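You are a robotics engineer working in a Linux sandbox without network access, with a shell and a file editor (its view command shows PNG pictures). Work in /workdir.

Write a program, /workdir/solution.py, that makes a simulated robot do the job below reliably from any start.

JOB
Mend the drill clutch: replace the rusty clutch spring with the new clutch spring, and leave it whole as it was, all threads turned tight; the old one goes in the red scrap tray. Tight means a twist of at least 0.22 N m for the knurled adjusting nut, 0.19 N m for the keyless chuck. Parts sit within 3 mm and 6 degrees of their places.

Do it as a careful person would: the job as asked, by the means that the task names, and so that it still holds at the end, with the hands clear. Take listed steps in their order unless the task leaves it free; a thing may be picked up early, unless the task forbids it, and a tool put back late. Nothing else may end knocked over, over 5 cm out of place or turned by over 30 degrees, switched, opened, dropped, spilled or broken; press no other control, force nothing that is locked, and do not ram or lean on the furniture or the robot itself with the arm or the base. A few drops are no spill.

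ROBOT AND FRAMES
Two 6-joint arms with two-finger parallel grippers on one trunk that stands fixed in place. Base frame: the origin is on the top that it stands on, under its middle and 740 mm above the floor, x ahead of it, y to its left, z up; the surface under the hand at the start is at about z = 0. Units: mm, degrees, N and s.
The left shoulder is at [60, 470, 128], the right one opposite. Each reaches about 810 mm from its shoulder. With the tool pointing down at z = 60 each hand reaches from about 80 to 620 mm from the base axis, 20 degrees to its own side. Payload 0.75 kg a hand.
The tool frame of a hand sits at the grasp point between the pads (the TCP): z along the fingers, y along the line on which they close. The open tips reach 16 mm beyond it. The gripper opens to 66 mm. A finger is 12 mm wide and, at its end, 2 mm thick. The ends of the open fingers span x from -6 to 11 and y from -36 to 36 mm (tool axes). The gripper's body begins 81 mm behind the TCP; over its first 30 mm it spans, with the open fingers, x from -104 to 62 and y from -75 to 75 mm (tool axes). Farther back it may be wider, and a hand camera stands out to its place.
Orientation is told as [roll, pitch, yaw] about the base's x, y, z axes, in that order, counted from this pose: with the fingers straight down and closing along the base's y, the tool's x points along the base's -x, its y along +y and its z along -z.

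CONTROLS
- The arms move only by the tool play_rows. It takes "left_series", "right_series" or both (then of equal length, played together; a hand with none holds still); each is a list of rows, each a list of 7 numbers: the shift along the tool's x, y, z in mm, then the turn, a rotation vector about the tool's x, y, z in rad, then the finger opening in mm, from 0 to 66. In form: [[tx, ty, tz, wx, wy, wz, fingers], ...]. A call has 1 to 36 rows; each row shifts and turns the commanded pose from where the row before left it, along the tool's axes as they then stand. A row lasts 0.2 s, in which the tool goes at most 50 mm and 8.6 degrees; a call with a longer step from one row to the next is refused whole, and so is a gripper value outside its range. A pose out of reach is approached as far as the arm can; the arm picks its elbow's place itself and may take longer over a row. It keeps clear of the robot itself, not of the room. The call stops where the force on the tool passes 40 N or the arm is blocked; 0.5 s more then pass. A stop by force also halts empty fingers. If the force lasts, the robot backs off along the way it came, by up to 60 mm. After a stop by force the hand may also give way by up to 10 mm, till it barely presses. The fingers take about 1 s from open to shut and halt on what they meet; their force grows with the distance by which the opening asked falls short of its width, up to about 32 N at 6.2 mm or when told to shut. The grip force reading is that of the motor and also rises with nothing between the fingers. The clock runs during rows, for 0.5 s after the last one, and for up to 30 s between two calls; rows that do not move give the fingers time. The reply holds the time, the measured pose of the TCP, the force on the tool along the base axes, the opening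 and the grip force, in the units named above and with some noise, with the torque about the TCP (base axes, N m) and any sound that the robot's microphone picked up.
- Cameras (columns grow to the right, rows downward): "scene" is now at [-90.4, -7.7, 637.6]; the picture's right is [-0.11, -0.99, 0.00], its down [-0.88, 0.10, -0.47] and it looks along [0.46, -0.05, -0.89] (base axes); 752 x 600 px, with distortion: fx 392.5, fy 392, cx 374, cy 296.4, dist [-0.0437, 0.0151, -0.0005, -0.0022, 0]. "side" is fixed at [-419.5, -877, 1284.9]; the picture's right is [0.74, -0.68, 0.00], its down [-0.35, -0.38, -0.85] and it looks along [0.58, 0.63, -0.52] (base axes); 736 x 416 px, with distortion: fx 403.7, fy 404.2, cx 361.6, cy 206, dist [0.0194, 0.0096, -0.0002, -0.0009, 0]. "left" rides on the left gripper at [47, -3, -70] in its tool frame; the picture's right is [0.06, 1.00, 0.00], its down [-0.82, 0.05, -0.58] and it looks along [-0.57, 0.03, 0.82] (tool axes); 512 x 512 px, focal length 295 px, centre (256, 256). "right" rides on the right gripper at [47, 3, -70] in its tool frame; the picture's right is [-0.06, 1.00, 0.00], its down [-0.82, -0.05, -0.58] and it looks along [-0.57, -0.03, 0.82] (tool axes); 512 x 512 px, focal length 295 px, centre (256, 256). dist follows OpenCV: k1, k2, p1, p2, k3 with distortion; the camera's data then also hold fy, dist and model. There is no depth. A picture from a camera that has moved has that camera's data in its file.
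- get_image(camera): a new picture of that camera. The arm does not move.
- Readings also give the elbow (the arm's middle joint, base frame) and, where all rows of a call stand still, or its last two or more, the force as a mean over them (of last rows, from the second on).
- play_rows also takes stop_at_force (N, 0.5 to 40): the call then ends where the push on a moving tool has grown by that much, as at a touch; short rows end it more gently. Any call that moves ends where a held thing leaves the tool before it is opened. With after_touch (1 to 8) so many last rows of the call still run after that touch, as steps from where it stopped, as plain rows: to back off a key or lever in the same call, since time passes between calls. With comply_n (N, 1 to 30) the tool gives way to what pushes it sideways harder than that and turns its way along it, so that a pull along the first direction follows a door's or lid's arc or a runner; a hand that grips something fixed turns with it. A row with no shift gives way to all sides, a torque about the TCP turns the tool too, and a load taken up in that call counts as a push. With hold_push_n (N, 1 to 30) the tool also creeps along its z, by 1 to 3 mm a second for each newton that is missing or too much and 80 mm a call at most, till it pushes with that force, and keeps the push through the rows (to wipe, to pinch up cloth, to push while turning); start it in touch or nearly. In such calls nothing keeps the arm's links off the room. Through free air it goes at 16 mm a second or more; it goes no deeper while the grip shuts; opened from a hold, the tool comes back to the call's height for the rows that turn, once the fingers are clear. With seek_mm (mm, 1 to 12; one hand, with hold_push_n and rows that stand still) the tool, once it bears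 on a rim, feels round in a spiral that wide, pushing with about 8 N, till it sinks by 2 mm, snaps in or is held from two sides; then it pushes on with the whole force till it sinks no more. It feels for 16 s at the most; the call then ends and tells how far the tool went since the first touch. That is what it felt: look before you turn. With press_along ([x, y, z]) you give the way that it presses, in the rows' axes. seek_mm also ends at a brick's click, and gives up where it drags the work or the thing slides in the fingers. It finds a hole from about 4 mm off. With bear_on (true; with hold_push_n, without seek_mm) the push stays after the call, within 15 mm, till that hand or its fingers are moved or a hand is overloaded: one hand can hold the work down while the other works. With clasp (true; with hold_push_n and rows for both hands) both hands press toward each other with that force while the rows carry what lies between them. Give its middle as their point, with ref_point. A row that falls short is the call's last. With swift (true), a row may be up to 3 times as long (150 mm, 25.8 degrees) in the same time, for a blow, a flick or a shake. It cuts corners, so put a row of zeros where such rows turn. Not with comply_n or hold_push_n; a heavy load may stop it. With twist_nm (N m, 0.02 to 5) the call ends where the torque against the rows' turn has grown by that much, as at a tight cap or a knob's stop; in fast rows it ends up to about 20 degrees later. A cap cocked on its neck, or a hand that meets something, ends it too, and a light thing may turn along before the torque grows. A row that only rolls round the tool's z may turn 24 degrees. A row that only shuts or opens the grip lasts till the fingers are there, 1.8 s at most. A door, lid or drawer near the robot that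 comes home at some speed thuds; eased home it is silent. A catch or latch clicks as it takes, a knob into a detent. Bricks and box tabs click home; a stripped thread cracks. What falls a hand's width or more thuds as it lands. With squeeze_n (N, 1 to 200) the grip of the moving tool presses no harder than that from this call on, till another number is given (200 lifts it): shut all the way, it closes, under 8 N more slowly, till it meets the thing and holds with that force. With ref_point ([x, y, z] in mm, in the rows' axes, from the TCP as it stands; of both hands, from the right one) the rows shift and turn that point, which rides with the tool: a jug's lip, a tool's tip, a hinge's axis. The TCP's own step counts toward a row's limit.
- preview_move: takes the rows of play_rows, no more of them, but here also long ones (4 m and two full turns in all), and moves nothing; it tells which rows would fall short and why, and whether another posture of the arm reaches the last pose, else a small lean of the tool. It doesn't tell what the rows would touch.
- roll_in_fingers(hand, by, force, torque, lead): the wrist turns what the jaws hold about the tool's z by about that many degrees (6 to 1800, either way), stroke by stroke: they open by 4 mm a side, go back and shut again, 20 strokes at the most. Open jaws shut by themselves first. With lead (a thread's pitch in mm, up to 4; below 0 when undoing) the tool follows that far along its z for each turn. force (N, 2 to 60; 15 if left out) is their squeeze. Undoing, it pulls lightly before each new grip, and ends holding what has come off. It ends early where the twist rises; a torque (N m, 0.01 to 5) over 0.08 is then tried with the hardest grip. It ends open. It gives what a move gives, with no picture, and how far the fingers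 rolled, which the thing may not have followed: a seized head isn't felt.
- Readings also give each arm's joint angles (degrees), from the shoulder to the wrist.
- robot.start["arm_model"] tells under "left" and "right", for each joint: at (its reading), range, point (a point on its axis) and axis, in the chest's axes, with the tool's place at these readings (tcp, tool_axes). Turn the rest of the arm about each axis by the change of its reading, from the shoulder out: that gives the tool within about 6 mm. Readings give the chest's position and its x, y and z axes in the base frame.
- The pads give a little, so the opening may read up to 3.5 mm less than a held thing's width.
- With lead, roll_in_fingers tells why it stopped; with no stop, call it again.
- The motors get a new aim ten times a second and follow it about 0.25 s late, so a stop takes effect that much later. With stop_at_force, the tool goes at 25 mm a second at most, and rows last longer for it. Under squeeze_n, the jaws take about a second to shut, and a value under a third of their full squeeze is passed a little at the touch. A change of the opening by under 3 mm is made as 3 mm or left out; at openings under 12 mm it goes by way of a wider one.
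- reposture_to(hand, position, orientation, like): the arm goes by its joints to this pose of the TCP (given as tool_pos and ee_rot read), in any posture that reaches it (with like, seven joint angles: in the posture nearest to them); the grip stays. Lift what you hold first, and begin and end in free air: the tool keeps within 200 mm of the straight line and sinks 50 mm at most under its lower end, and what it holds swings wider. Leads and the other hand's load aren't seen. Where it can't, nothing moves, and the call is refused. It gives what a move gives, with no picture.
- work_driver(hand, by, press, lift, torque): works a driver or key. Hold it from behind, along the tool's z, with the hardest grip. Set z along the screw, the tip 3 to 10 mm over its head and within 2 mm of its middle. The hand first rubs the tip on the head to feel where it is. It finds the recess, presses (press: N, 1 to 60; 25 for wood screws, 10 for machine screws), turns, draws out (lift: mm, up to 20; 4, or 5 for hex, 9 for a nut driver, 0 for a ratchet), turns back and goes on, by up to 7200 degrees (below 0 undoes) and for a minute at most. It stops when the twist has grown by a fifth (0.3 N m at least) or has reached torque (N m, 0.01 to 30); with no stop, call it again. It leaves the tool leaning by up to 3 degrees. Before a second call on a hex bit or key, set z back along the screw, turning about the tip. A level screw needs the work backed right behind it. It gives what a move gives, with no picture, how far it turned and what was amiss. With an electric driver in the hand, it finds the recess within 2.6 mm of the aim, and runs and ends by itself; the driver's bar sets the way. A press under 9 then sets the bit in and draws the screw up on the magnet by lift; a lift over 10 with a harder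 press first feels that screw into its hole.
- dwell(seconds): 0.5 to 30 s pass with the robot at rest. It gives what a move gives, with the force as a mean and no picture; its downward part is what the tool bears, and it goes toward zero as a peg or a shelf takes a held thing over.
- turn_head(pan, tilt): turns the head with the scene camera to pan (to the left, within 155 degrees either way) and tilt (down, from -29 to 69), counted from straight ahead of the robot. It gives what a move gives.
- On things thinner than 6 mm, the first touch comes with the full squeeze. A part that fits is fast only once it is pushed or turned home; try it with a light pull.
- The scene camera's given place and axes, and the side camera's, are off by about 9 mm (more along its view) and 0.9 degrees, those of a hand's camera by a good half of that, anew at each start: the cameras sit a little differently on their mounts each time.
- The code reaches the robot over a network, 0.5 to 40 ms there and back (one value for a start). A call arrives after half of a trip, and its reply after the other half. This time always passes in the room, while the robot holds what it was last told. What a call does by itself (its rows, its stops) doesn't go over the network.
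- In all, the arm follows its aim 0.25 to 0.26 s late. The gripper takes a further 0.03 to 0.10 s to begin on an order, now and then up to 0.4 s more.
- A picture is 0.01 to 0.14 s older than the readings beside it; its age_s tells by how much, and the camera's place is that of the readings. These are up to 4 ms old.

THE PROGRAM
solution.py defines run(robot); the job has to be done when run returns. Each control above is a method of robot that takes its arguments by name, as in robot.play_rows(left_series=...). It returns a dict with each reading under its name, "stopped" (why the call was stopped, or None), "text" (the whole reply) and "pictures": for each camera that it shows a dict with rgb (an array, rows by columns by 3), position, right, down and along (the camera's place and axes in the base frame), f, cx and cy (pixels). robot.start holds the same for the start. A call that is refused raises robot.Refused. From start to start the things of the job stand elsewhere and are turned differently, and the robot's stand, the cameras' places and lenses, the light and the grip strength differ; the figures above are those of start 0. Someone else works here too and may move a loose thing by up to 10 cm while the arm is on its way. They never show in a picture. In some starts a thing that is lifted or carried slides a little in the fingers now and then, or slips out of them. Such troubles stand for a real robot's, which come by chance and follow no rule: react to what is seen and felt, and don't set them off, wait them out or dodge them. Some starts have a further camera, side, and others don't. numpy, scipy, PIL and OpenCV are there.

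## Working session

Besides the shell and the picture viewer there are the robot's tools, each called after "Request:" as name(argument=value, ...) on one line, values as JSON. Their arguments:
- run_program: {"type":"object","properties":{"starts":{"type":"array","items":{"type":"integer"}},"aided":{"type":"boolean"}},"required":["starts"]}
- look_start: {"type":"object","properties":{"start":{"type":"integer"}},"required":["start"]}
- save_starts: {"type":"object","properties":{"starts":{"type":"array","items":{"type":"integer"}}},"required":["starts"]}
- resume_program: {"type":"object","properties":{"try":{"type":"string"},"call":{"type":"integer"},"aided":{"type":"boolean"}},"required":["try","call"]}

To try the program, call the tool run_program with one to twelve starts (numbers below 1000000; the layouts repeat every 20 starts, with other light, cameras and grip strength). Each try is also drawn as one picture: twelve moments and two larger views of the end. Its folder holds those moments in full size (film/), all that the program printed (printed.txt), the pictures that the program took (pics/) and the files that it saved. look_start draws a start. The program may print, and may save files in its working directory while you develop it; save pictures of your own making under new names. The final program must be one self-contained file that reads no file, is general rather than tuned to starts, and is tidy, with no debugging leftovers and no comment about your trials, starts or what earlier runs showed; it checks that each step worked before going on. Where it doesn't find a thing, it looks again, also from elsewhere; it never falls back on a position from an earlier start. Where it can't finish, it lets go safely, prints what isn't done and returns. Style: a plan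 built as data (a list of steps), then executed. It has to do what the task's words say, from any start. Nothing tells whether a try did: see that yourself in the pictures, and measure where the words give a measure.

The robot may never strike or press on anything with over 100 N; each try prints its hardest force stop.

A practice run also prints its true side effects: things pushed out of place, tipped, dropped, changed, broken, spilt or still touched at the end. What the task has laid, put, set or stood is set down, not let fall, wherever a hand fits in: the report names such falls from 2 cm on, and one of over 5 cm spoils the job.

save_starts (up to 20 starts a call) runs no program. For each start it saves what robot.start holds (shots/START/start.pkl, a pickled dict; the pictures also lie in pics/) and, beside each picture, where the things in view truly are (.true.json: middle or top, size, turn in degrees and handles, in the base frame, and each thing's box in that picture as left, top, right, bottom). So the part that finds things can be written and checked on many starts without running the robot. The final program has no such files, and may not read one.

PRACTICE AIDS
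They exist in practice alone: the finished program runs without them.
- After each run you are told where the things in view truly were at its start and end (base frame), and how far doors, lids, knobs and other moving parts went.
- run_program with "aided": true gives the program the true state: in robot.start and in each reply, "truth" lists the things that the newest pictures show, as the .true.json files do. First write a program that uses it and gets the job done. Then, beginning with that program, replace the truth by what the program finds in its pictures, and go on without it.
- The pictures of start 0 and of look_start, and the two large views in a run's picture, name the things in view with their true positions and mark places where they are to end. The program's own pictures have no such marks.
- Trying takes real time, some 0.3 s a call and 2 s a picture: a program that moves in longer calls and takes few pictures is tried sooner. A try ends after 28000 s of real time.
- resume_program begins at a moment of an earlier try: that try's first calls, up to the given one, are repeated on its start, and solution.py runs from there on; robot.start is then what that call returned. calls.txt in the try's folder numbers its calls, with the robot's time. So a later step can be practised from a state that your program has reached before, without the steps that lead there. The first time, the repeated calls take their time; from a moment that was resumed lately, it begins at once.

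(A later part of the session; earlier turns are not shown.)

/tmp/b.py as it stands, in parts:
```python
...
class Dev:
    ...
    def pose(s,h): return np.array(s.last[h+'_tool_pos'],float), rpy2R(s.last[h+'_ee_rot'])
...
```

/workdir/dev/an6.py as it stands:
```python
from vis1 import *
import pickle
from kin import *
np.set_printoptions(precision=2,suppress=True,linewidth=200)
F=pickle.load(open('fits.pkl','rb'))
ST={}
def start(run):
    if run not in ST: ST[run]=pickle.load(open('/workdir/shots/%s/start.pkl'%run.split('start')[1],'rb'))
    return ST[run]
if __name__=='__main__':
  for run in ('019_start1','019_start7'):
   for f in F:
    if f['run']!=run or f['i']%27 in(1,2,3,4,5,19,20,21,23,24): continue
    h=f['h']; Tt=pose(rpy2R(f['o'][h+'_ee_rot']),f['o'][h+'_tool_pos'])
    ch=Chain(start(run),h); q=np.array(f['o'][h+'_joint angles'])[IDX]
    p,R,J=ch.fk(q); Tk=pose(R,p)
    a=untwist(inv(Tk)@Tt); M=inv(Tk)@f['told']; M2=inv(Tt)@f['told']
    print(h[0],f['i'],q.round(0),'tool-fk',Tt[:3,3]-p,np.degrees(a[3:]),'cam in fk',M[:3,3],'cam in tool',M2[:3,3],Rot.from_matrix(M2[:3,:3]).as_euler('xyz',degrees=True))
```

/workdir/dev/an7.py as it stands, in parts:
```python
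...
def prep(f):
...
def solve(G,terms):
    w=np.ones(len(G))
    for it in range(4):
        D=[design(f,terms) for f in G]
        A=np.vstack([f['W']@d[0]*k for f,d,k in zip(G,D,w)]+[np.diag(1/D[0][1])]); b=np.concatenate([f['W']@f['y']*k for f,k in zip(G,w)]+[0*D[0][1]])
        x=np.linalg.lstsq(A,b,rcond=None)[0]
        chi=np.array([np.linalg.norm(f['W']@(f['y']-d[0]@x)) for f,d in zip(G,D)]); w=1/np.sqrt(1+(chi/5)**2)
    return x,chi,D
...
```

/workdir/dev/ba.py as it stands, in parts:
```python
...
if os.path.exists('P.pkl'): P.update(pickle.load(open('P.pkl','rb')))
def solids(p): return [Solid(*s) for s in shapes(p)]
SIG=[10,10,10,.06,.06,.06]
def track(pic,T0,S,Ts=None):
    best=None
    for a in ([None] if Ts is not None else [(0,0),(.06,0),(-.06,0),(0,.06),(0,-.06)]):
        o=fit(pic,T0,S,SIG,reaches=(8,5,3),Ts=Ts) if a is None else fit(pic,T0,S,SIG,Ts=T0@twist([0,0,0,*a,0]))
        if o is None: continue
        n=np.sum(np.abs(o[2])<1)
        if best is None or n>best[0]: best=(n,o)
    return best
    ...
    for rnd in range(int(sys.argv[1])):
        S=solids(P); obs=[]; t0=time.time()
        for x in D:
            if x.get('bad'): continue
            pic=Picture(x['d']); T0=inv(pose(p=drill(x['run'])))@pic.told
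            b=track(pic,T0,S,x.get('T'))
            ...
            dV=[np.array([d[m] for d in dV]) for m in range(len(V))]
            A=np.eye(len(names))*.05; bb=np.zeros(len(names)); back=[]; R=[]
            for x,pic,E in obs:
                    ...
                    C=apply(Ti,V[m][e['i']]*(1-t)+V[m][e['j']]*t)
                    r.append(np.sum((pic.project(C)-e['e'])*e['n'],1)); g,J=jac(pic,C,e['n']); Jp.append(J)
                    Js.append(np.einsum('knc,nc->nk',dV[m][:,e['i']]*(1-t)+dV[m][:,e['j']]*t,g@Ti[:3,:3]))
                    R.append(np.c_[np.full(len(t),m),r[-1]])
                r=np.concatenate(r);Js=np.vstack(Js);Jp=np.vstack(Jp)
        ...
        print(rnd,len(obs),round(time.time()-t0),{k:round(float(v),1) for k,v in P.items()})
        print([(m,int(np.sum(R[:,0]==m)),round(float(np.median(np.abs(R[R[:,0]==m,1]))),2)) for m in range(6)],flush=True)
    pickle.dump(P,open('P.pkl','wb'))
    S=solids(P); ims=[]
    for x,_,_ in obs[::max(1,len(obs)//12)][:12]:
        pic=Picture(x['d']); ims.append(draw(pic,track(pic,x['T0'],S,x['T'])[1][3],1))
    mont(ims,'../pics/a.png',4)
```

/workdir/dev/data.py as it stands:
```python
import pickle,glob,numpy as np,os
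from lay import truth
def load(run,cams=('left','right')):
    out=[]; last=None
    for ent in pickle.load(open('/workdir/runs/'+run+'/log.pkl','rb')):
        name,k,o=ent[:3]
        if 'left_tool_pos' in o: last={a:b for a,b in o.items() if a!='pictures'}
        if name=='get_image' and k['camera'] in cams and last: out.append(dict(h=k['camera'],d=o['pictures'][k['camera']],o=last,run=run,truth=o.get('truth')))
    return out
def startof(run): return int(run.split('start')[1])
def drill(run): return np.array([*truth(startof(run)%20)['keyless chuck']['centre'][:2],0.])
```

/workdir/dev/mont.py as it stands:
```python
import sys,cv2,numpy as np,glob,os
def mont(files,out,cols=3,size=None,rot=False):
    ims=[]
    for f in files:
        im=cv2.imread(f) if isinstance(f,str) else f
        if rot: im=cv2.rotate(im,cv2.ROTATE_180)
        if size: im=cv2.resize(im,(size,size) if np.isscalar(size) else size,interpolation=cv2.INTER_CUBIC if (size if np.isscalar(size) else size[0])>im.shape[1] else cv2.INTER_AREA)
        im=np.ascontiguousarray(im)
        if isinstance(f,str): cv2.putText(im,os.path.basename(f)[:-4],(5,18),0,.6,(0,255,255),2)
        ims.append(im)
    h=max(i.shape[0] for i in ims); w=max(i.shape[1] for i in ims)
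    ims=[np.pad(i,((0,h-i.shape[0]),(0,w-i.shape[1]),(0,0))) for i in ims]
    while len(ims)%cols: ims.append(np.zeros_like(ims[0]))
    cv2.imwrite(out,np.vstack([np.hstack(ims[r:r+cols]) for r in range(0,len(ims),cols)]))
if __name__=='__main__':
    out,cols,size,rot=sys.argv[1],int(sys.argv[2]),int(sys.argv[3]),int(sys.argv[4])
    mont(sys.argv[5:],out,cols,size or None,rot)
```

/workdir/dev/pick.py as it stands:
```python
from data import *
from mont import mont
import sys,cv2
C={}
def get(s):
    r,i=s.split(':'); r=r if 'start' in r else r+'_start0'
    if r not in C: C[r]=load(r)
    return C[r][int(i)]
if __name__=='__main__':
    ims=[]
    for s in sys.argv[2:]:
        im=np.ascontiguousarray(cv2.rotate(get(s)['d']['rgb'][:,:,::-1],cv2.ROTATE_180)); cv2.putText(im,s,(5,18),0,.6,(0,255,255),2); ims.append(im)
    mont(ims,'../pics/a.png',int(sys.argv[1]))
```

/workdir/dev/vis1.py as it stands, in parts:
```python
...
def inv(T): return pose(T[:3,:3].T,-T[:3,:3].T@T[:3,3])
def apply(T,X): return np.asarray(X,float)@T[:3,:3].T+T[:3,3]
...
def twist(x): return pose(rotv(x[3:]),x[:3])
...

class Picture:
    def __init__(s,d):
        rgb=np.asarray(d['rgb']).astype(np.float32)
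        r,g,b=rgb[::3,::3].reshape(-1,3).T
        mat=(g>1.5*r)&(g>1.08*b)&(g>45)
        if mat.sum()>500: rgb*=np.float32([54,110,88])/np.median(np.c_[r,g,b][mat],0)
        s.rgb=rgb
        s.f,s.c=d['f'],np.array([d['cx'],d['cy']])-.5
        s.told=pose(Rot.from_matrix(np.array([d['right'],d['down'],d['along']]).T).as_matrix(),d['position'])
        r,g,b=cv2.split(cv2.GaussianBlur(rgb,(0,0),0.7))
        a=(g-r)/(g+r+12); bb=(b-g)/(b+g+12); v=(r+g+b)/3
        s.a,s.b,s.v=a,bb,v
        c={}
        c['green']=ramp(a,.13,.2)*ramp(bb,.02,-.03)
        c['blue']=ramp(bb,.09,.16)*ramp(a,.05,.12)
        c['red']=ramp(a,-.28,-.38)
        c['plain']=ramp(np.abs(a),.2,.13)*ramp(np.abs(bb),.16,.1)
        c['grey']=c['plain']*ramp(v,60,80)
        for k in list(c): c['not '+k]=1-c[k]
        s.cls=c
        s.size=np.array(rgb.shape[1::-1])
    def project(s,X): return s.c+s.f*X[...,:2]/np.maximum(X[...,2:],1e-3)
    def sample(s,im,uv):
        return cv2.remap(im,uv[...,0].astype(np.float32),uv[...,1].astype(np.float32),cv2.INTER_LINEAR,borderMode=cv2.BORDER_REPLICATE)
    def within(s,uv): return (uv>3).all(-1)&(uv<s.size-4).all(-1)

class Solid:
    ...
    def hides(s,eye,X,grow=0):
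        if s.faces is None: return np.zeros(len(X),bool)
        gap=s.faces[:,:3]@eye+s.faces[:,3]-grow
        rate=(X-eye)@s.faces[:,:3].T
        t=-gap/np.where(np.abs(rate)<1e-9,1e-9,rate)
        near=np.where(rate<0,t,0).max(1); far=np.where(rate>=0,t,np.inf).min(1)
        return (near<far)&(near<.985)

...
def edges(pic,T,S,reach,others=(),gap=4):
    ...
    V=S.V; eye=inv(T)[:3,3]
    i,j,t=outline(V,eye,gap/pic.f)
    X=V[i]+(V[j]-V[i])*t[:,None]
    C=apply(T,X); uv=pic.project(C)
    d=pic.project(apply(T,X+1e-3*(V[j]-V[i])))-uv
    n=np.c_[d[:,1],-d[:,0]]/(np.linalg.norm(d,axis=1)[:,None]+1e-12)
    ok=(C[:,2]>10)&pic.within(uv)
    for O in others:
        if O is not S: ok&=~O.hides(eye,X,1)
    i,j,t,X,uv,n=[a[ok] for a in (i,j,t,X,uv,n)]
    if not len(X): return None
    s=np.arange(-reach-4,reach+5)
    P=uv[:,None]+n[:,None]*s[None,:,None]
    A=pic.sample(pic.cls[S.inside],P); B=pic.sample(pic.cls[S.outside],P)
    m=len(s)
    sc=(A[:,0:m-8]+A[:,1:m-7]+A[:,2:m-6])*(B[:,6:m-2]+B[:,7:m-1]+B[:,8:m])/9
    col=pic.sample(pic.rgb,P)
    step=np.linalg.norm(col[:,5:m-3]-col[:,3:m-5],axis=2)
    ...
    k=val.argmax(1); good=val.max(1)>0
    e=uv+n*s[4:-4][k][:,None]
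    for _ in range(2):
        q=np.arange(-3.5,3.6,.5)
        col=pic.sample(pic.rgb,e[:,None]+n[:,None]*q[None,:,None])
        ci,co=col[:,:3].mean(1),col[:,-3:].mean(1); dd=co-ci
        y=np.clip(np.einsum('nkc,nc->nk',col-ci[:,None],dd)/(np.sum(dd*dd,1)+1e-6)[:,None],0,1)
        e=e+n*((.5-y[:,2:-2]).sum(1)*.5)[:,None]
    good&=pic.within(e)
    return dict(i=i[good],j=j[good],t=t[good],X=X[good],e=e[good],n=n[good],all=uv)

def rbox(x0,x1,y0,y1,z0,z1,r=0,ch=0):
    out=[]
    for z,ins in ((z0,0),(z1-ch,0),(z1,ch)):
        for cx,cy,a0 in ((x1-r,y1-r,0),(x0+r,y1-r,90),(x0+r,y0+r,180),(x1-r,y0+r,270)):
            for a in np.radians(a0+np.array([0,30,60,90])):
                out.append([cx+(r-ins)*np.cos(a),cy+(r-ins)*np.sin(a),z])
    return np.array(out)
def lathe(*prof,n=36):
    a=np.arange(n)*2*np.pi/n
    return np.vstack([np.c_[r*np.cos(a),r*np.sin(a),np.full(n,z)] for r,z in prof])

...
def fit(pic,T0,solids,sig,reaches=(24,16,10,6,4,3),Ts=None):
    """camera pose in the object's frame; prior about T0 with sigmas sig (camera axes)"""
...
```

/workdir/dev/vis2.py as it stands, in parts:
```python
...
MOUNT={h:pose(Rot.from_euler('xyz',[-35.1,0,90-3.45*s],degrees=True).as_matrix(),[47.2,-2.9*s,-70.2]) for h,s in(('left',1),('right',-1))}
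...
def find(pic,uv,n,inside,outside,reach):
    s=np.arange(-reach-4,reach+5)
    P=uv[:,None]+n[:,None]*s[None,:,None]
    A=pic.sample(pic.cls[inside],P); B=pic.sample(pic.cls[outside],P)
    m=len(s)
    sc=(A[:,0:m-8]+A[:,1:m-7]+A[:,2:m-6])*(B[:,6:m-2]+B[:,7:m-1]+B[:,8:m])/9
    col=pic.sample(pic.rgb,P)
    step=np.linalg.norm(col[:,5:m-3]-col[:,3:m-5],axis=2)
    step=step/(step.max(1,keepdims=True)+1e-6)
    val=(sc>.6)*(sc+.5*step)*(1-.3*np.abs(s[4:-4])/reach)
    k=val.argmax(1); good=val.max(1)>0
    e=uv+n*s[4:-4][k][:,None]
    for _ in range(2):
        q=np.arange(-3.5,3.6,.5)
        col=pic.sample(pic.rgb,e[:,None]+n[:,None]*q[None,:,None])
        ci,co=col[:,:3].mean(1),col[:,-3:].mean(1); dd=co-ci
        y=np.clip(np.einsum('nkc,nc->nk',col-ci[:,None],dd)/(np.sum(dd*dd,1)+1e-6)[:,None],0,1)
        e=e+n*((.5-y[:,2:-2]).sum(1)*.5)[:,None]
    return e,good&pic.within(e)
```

```bash
cd /workdir/dev; python3 - <<'E'
import pickle
P=pickle.load(open('P.pkl','rb')); print({k:round(float(v),1) for k,v in P.items()})
E
python3 - <<'E'
import sys; sys.path.insert(0,'/workdir/dev')
from pick import *
ims=[]
for s,(x,y) in [('016:1',(215,40)),('015:0',(170,90)),('009:29',(120,130)),('019_start13:16',(100,100))]:
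    im=np.ascontiguousarray(cv2.rotate(get(s)['d']['rgb'][:,:,::-1],cv2.ROTATE_180))[y:y+160,x:x+240]; ims.append(cv2.resize(im,None,fx=3,fy=3,interpolation=cv2.INTER_CUBIC))
mont(ims,'/workdir/pics/a.png',2)
E
```

```text
{'px0': -57.2, 'px1': 192.5, 'pw': 69.9, 'pt': 7.3, 'pr': 4.0, 'cx': 21.8, 'cc': 0.1, 'cyi': 37.1, 'cyo': 50.9, 'cz': 89.7, 'cr': 1.7, 'th': 21.1, 'tx': 55.3, 'ty': 65.5, 'b0': 29.0, 'b1': 29.3, 'b2': 30.0, 'b3': 30.8, 'b4': 30.8, 'b5': 27.3, 'b6': 22.2, 'bz': 131.8, 'fx0': 141.8, 'fx1': 173.7, 'fw': 32.5, 'fz0': 33.8, 'fz1': 120.0, 'fr': 8.7, 'fc': 17.3, 'fs': -0.2}
```

View /workdir/pics/a.png

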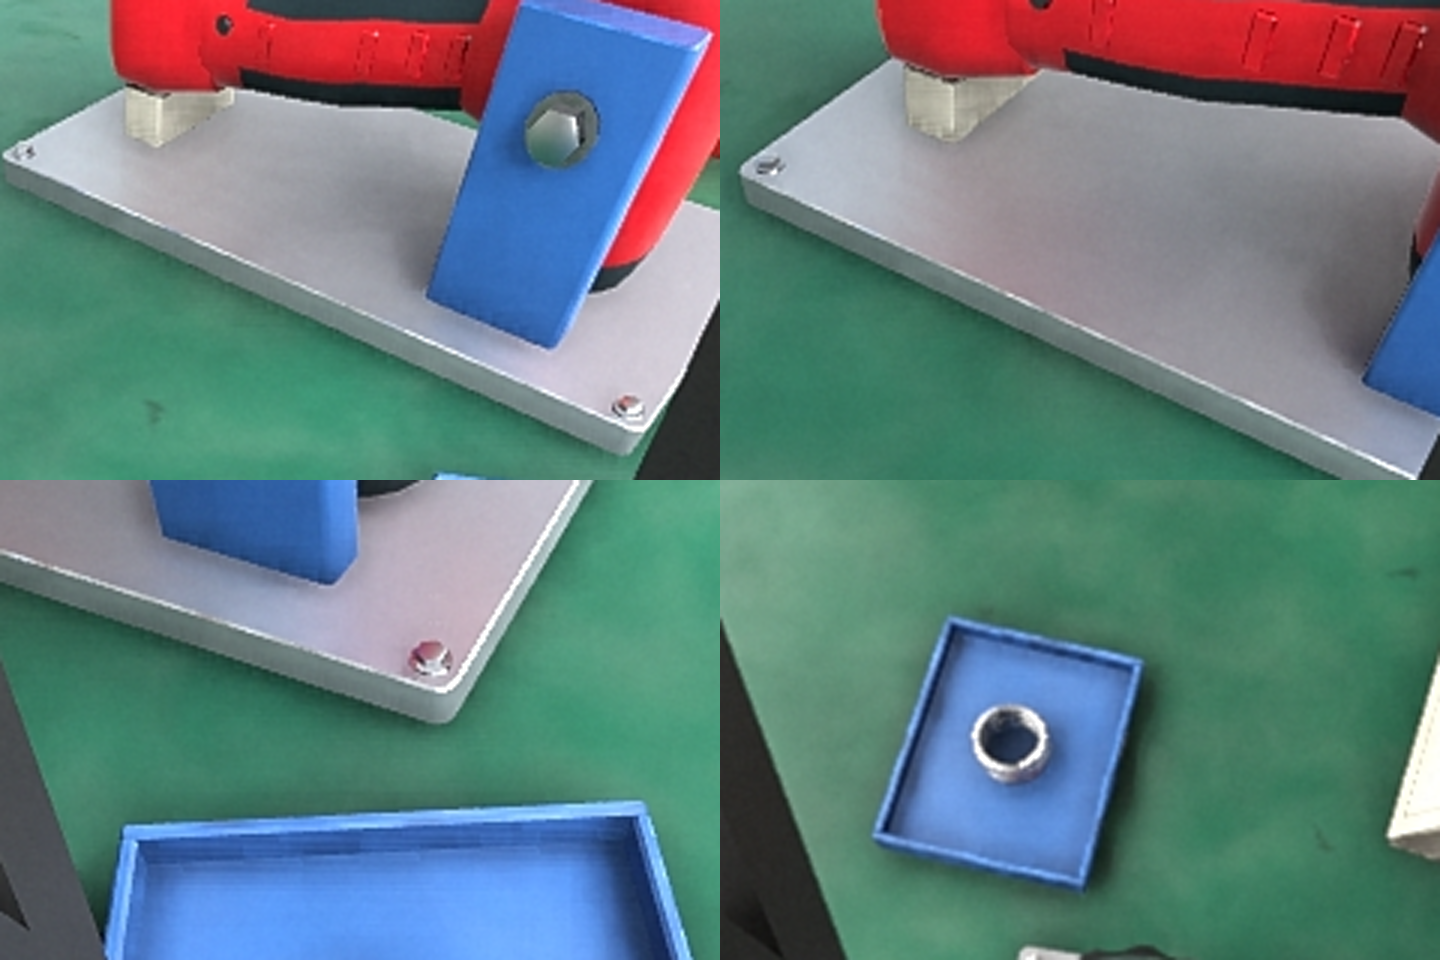

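```bash
cd /workdir/dev; cat > an13.py <<'E'
from an6 import *
from data import *
for run in sorted({f['run'] for f in F}):
    L=load(run)
    for f in [f for f in F if f['run']==run and f['i'] in(10,37)]:
        pic=Picture(L[f['i']]['d']); T=inv(inv(pose(p=drill(run)))@f['T']); y=70*(1 if f['h']=='left' else -1)
        X=np.array([[x,y,7.3] for x in range(-40,60,5)]); uv=pic.project(apply(T,X)); d=pic.project(apply(T,X-[0,0,10]))-uv
        t=uv[-1]-uv[0]; n=np.array([t[1],-t[0]]); n/=np.linalg.norm(n); n*=np.sign(n@d[0])
        P=uv[:,None]+n*np.arange(-6,11)[None,:,None]
        print(run[4:],f['h'][0],'side %.1f'%(d@n).mean(),'a',(np.median(pic.sample(pic.a,P),0)*100).astype(int),'v',np.median(pic.sample(pic.v,P),0).astype(int))
E
python3 an13.py
```

```text
start1 l side 4.9 a [ 0  0  0  0  0  1  3  5  7  8 12 23 34 39 40 40 39] v [119 121 122 122 123 132 130 101  87  88  82  60  50  51  53  56  59]
start1 r side 2.5 a [ 0  0  0  0  0  1  4  9 18 29 34 36 36 35 35 35 35] v [123 124 124 125 126 122  99  78  66  53  50  53  56  58  60  62  65]
start13 l side 3.2 a [ 4  4  4  4  4  5  6  7 10 15 24 33 38 39 39 38 38] v [129 130 130 130 132 133 132 111  91  77  60  51  50  53  56  59  61]
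start13 r side 3.2 a [ 1  1  1  2  2  2  3  5  9 15 25 33 35 35 35 35 35] v [124 125 126 127 128 131 122  92  78  71  57  52  53  56  59  62  65]
start19 l side 3.2 a [ 3  3  3  3  3  3  4  6  9 14 23 32 37 37 37 37 37] v [129 130 130 130 132 136 135 114  93  78  62  53  53  56  58  60  63]
start19 r side 3.2 a [ 2  2  2  2  2  3  3  5  8 13 20 29 34 35 35 34 35] v [134 134 135 136 136 139 135 115  94  82  69  58  57  59  63  67  70]
start2 r side 4.7 a [ 2  2  2  2  2  2  3  4  6  8 11 16 24 31 34 35 35] v [121 123 124 124 125 129 129 113  93  82  78  70  61  56  57  59  62]
start6 l side 4.0 a [ 2  2  2  2  3  3  4  5  8 10 14 23 33 36 37 37 37] v [129 131 132 133 134 136 142 124 102  94  83  61  51  52  54  57  59]
start6 r side 3.4 a [ 3  3  4  4  4  4  4  5  7 11 16 24 31 34 35 35 35] v [134 135 136 137 137 139 140 126 101  86  76  64  58  59  62  64  68]
start7 l side 3.1 a [ 3  3  3  3  4  4  5  7 10 14 23 33 38 40 39 39 39] v [133 134 135 134 134 136 134 115  93  77  60  50  49  52  54  56  58]
start7 r side 3.9 a [ 1  1  1  1  1  2  2  4  6  9 15 23 30 34 35 35 35] v [129 130 131 132 135 139 134 116  96  85  75  65  58  58  61  63  67]
```

```bash
cd /workdir/dev; python3 - <<'E'
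s=open('vis1.py').read()
s=s.replace("col=pic.sample(pic.rgb,e[:,None]+n[:,None]*q[None,:,None])","col=pic.sample(pic.rgb,e[:,None]+n[:,None]*q[None,:,None]) if S.inside!='grey' else pic.sample(pic.a,e[:,None]+n[:,None]*q[None,:,None])[...,None]*100")
s=s.replace("    good&=pic.within(e)\n","    good&=pic.within(e)\n    e=e-n*BIAS.get(S.inside,0)\n")
s=s.replace("class Picture:","BIAS={}\nclass Picture:")
s=s.replace("if O is not S: ok&=~O.hides(eye,X,1)","if O is not S: ok&=~O.hides(eye,X,1)\n    for O,TO in getattr(pic,'blockers',()): ok&=~O.hides(TO[:3,3],apply(TO,C),1.5)")
open('vis1.py','w').write(s)
s=open('ba.py').read()
a=s.index("P=dict("); b=s.index("def solids")
s=s[:a]+'''P=dict(px0=-57,px1=192,pw=70,pt=10,pr=4,cx=22,cyi=37,cyo=51,cz=93,cr=1.7,
  b2=30,b3=30.8,b4=30.8,b5=27.3,bx=0,
  **{'f%d%s'%(i,k):v for i,l in enumerate([(147,172,26),(142,175,32),(142,175,32),(146,174,28),(156,170,17)]) for k,v in zip('abw',l)},fz0=36,fz1=123,fr=8,grey=0,blue=0,red=0)
def slab(x0,x1,w,z,r): return rbox(x0,x1,-w,w,z,z,r,0)[:16]
def shapes(p):
    foot=np.vstack([slab(p['f%da'%i],p['f%db'%i],p['f%dw'%i],z,p['fr']*k) for i,(z,k) in enumerate(((p['fz0'],1),(55,1),(100,1),(115,1),(p['fz1'],.6)))])
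    return [(rbox(p['px0'],p['px1'],-p['pw'],p['pw'],0,p['pt'],p['pr'],1),'grey','green'),
     (rbox(-p['cx'],p['cx'],p['cyi'],p['cyo'],p['pt'],p['cz'],p['cr'],1),'blue','not blue'),
     (rbox(-p['cx'],p['cx'],-p['cyo'],-p['cyi'],p['pt'],p['cz'],p['cr'],1),'blue','not blue'),
     (rbox(10-55,10+55,-200-65,-200+65,0,25,.5,0),'red','green'),
     (lathe((26,15),(31,60),(31.5,110),(26,134)),None,None),
     (foot,'red','not red'),
     (lathe((26.5,134),(26.5,173),(21,219),(12,230),(5,237)),None,None),
     (rbox(20,146,-19,19,40,92,3,3),None,None),(rbox(30,58,-8,8,90,112,3,3),None,None)]
if os.path.exists('P2.pkl'): P.update(pickle.load(open('P2.pkl','rb')))
import vis1
from vis2 import MOUNT
FV,FM=pickle.load(open('finger.pkl','rb'))
def blockers(x):
    A,B,C,D=FV; w=x['o'][x['h']+'_width']; V=np.array([B,C,B+(A-B)*1.7,C+(D-C)*2.6,[-40,70,-70],[19,70,-70]])+[0,w/2,0]
    M=MOUNT[x['h']]@twist(FM[x['run'],x['h']])
    return [(Solid(V*[1,s,1]),M) for s in(1,-1)]
'''+s[b:]
s=s.replace("pic=Picture(x['d']); T0=inv(pose(p=drill(x['run'])))@pic.told","pic=Picture(x['d']); pic.blockers=blockers(x); T0=inv(pose(p=drill(x['run'])))@pic.told")
s=s.replace("S=solids(P); obs=[]; t0","S=solids(P); vis1.BIAS.update({k:P[k] for k in('grey','blue','red')}); B0=dict(vis1.BIAS); obs=[]; t0")
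s=s.replace("r.append(np.sum((pic.project(C)-e['e'])*e['n'],1));","cl=S[m].inside; r.append(np.sum((pic.project(C)-e['e'])*e['n'],1)+P[cl]-B0[cl]);")
s=s.replace("                    R.append(","                    Js[-1][:,names.index(cl)]=1\n                    R.append(")
s=s.replace("for m in range(6)]","for m in (0,1,2,3,5)]").replace("'P.pkl','wb'","'P2.pkl','wb'").replace("A=np.eye(len(names))*.05","A=np.eye(len(names))*2")
s=s.replace("pic=Picture(x['d']); ims","pic=Picture(x['d']); pic.blockers=blockers(x); ims")
open('ba.py','w').write(s)
E
time python3 ba.py 6 019_start1 019_start2 019_start6 019_start7 019_start13 019_start19 | tail -4
```

```text
4 231 12 {'px0': -57.2, 'px1': 193.4, 'pw': 70.2, 'pt': 9.8, 'pr': 4.9, 'cx': 21.6, 'cyi': 37.5, 'cyo': 50.9, 'cz': 91.7, 'cr': 1.5, 'b2': 30.0, 'b3': 30.8, 'b4': 30.8, 'b5': 27.3, 'bx': 0.0, 'f0a': 141.0, 'f0b': 175.0, 'f0w': 31.1, 'f1a': 145.2, 'f1b': 174.2, 'f1w': 33.2, 'f2a': 141.7, 'f2b': 173.9, 'f2w': 33.2, 'f3a': 148.5, 'f3b': 168.3, 'f3w': 30.2, 'f4a': 155.9, 'f4b': 167.0, 'f4w': 13.5, 'fz0': 33.5, 'fz1': 115.6, 'fr': 8.4, 'grey': 0.5, 'blue': 0.3, 'red': -0.2}
[(0, 17798, 0.12), (1, 4288, 0.19), (2, 4505, 0.22), (3, 9602, 0.17), (5, 5029, 0.32)]
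5 231 12 {'px0': -57.2, 'px1': 193.4, 'pw': 70.2, 'pt': 9.8, 'pr': 4.9, 'cx': 21.6, 'cyi': 37.5, 'cyo': 50.9, 'cz': 91.7, 'cr': 1.5, 'b2': 30.0, 'b3': 30.8, 'b4': 30.8, 'b5': 27.3, 'bx': 0.0, 'f0a': 140.7, 'f0b': 176.4, 'f0w': 31.1, 'f1a': 145.3, 'f1b': 173.9, 'f1w': 33.3, 'f2a': 141.5, 'f2b': 174.1, 'f2w': 33.2, 'f3a': 149.2, 'f3b': 168.3, 'f3w': 30.5, 'f4a': 155.9, 'f4b': 167.0, 'f4w': 13.5, 'fz0': 33.4, 'fz1': 115.6, 'fr': 8.5, 'grey': 0.5, 'blue': 0.3, 'red': -0.2}
[(0, 17802, 0.12), (1, 4283, 0.19), (2, 4502, 0.22), (3, 9589, 0.17), (5, 5035, 0.32)]
real	2m7.757s
user	1m56.788s
sys	0m9.324s
```

```bash
cd /workdir/dev; cat > cache.py <<'E'
from ba import *
vis1.BIAS.update({k:P[k] for k in('grey','blue','red')})
S=solids(P)
out={k:[] for k in('all','notray','nofoot','bare')}
for r in ['019_start%d'%s for s in(1,2,6,7,13,19)]:
    for i,x in enumerate(load(r)):
        if i%27 in(1,2,3,4,5): continue
        pic=Picture(x['d']); pic.blockers=blockers(x); Td=pose(p=drill(r)); T0=inv(Td)@pic.told
        b=track(pic,T0,S)
        if b is None or b[0]<60: continue
        for k in out:
            S2=solids(P)
            if k in('notray','bare'): S2[3].inside=None
            if k in('nofoot','bare'): S2[5].inside=None
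            o=fit(pic,b[1][0],S2,np.array(SIG)*3,reaches=(3,3))
            if o: out[k].append(dict(run=r,i=i,h=x['h'],T=Td@o[0],H=o[1],told=pic.told,o=x['o'],n=b[0]))
pickle.dump(out,open('fits2.pkl','wb'))
E
python3 cache.py; cat > an14.py <<'E'
from an7 import *
A=pickle.load(open('fits2.pkl','rb')); FV,FM=pickle.load(open('finger.pkl','rb'))
for k,F in A.items():
    for f in F: prep(f)
    chis=[];dm=[];b=[]
    for run in sorted({f['run'] for f in F}):
        for h in('left','right'):
            G=[f for f in F if f['run']==run and f['h']==h and abs(f['q'][3])<20]
            x,chi,D=solve(G,['base']); chis+=list(chi)
            dm.append(np.r_[MOUNT[h][:3,:3]@(x[:3]-FM[run,h][:3]),x[3:6]-np.degrees(FM[run,h][3:])]); b.append(np.r_[x[12:17]-[0,0,dm[-1][2],0,0]])
    print(k,len(chis),np.percentile(chis,[25,50,75,90,97]),'mount-finger',np.mean(dm,0),np.std(dm,0),'base',np.mean(b,0),np.std(b,0))
E
python3 an14.py
```

```text
all 237 [ 1.9   2.57  3.42  5.38 11.51] mount-finger [ 3.96  0.03  0.8  -0.07  0.03 -0.09] [0.3  0.73 0.88 0.13 0.39 0.52] base [-1.28  0.2  -1.29 -0.15  0.08] [4.35 2.97 1.28 0.33 0.28]
notray 237 [ 1.74  2.27  3.04  5.15 11.71] mount-finger [ 4.07  0.01  1.09 -0.08  0.04 -0.09] [0.26 0.69 0.78 0.13 0.39 0.53] base [-1.42 -0.1  -1.3  -0.13  0.04] [4.42 3.07 1.31 0.32 0.3 ]
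nofoot 237 [1.85 2.35 3.42 5.01 8.84] mount-finger [ 3.89  0.03  0.72 -0.05  0.03 -0.09] [0.33 0.7  0.82 0.13 0.38 0.53] base [-1.13  0.27 -1.37 -0.14  0.11] [4.3  2.8  1.35 0.34 0.25]
bare 237 [ 1.65  2.1   2.77  4.53 11.12] mount-finger [ 4.   -0.04  0.89 -0.07  0.04 -0.08] [0.26 0.68 0.8  0.13 0.39 0.53] base [-1.25 -0.06 -1.36 -0.1   0.08] [4.43 2.81 1.37 0.31 0.29]
```

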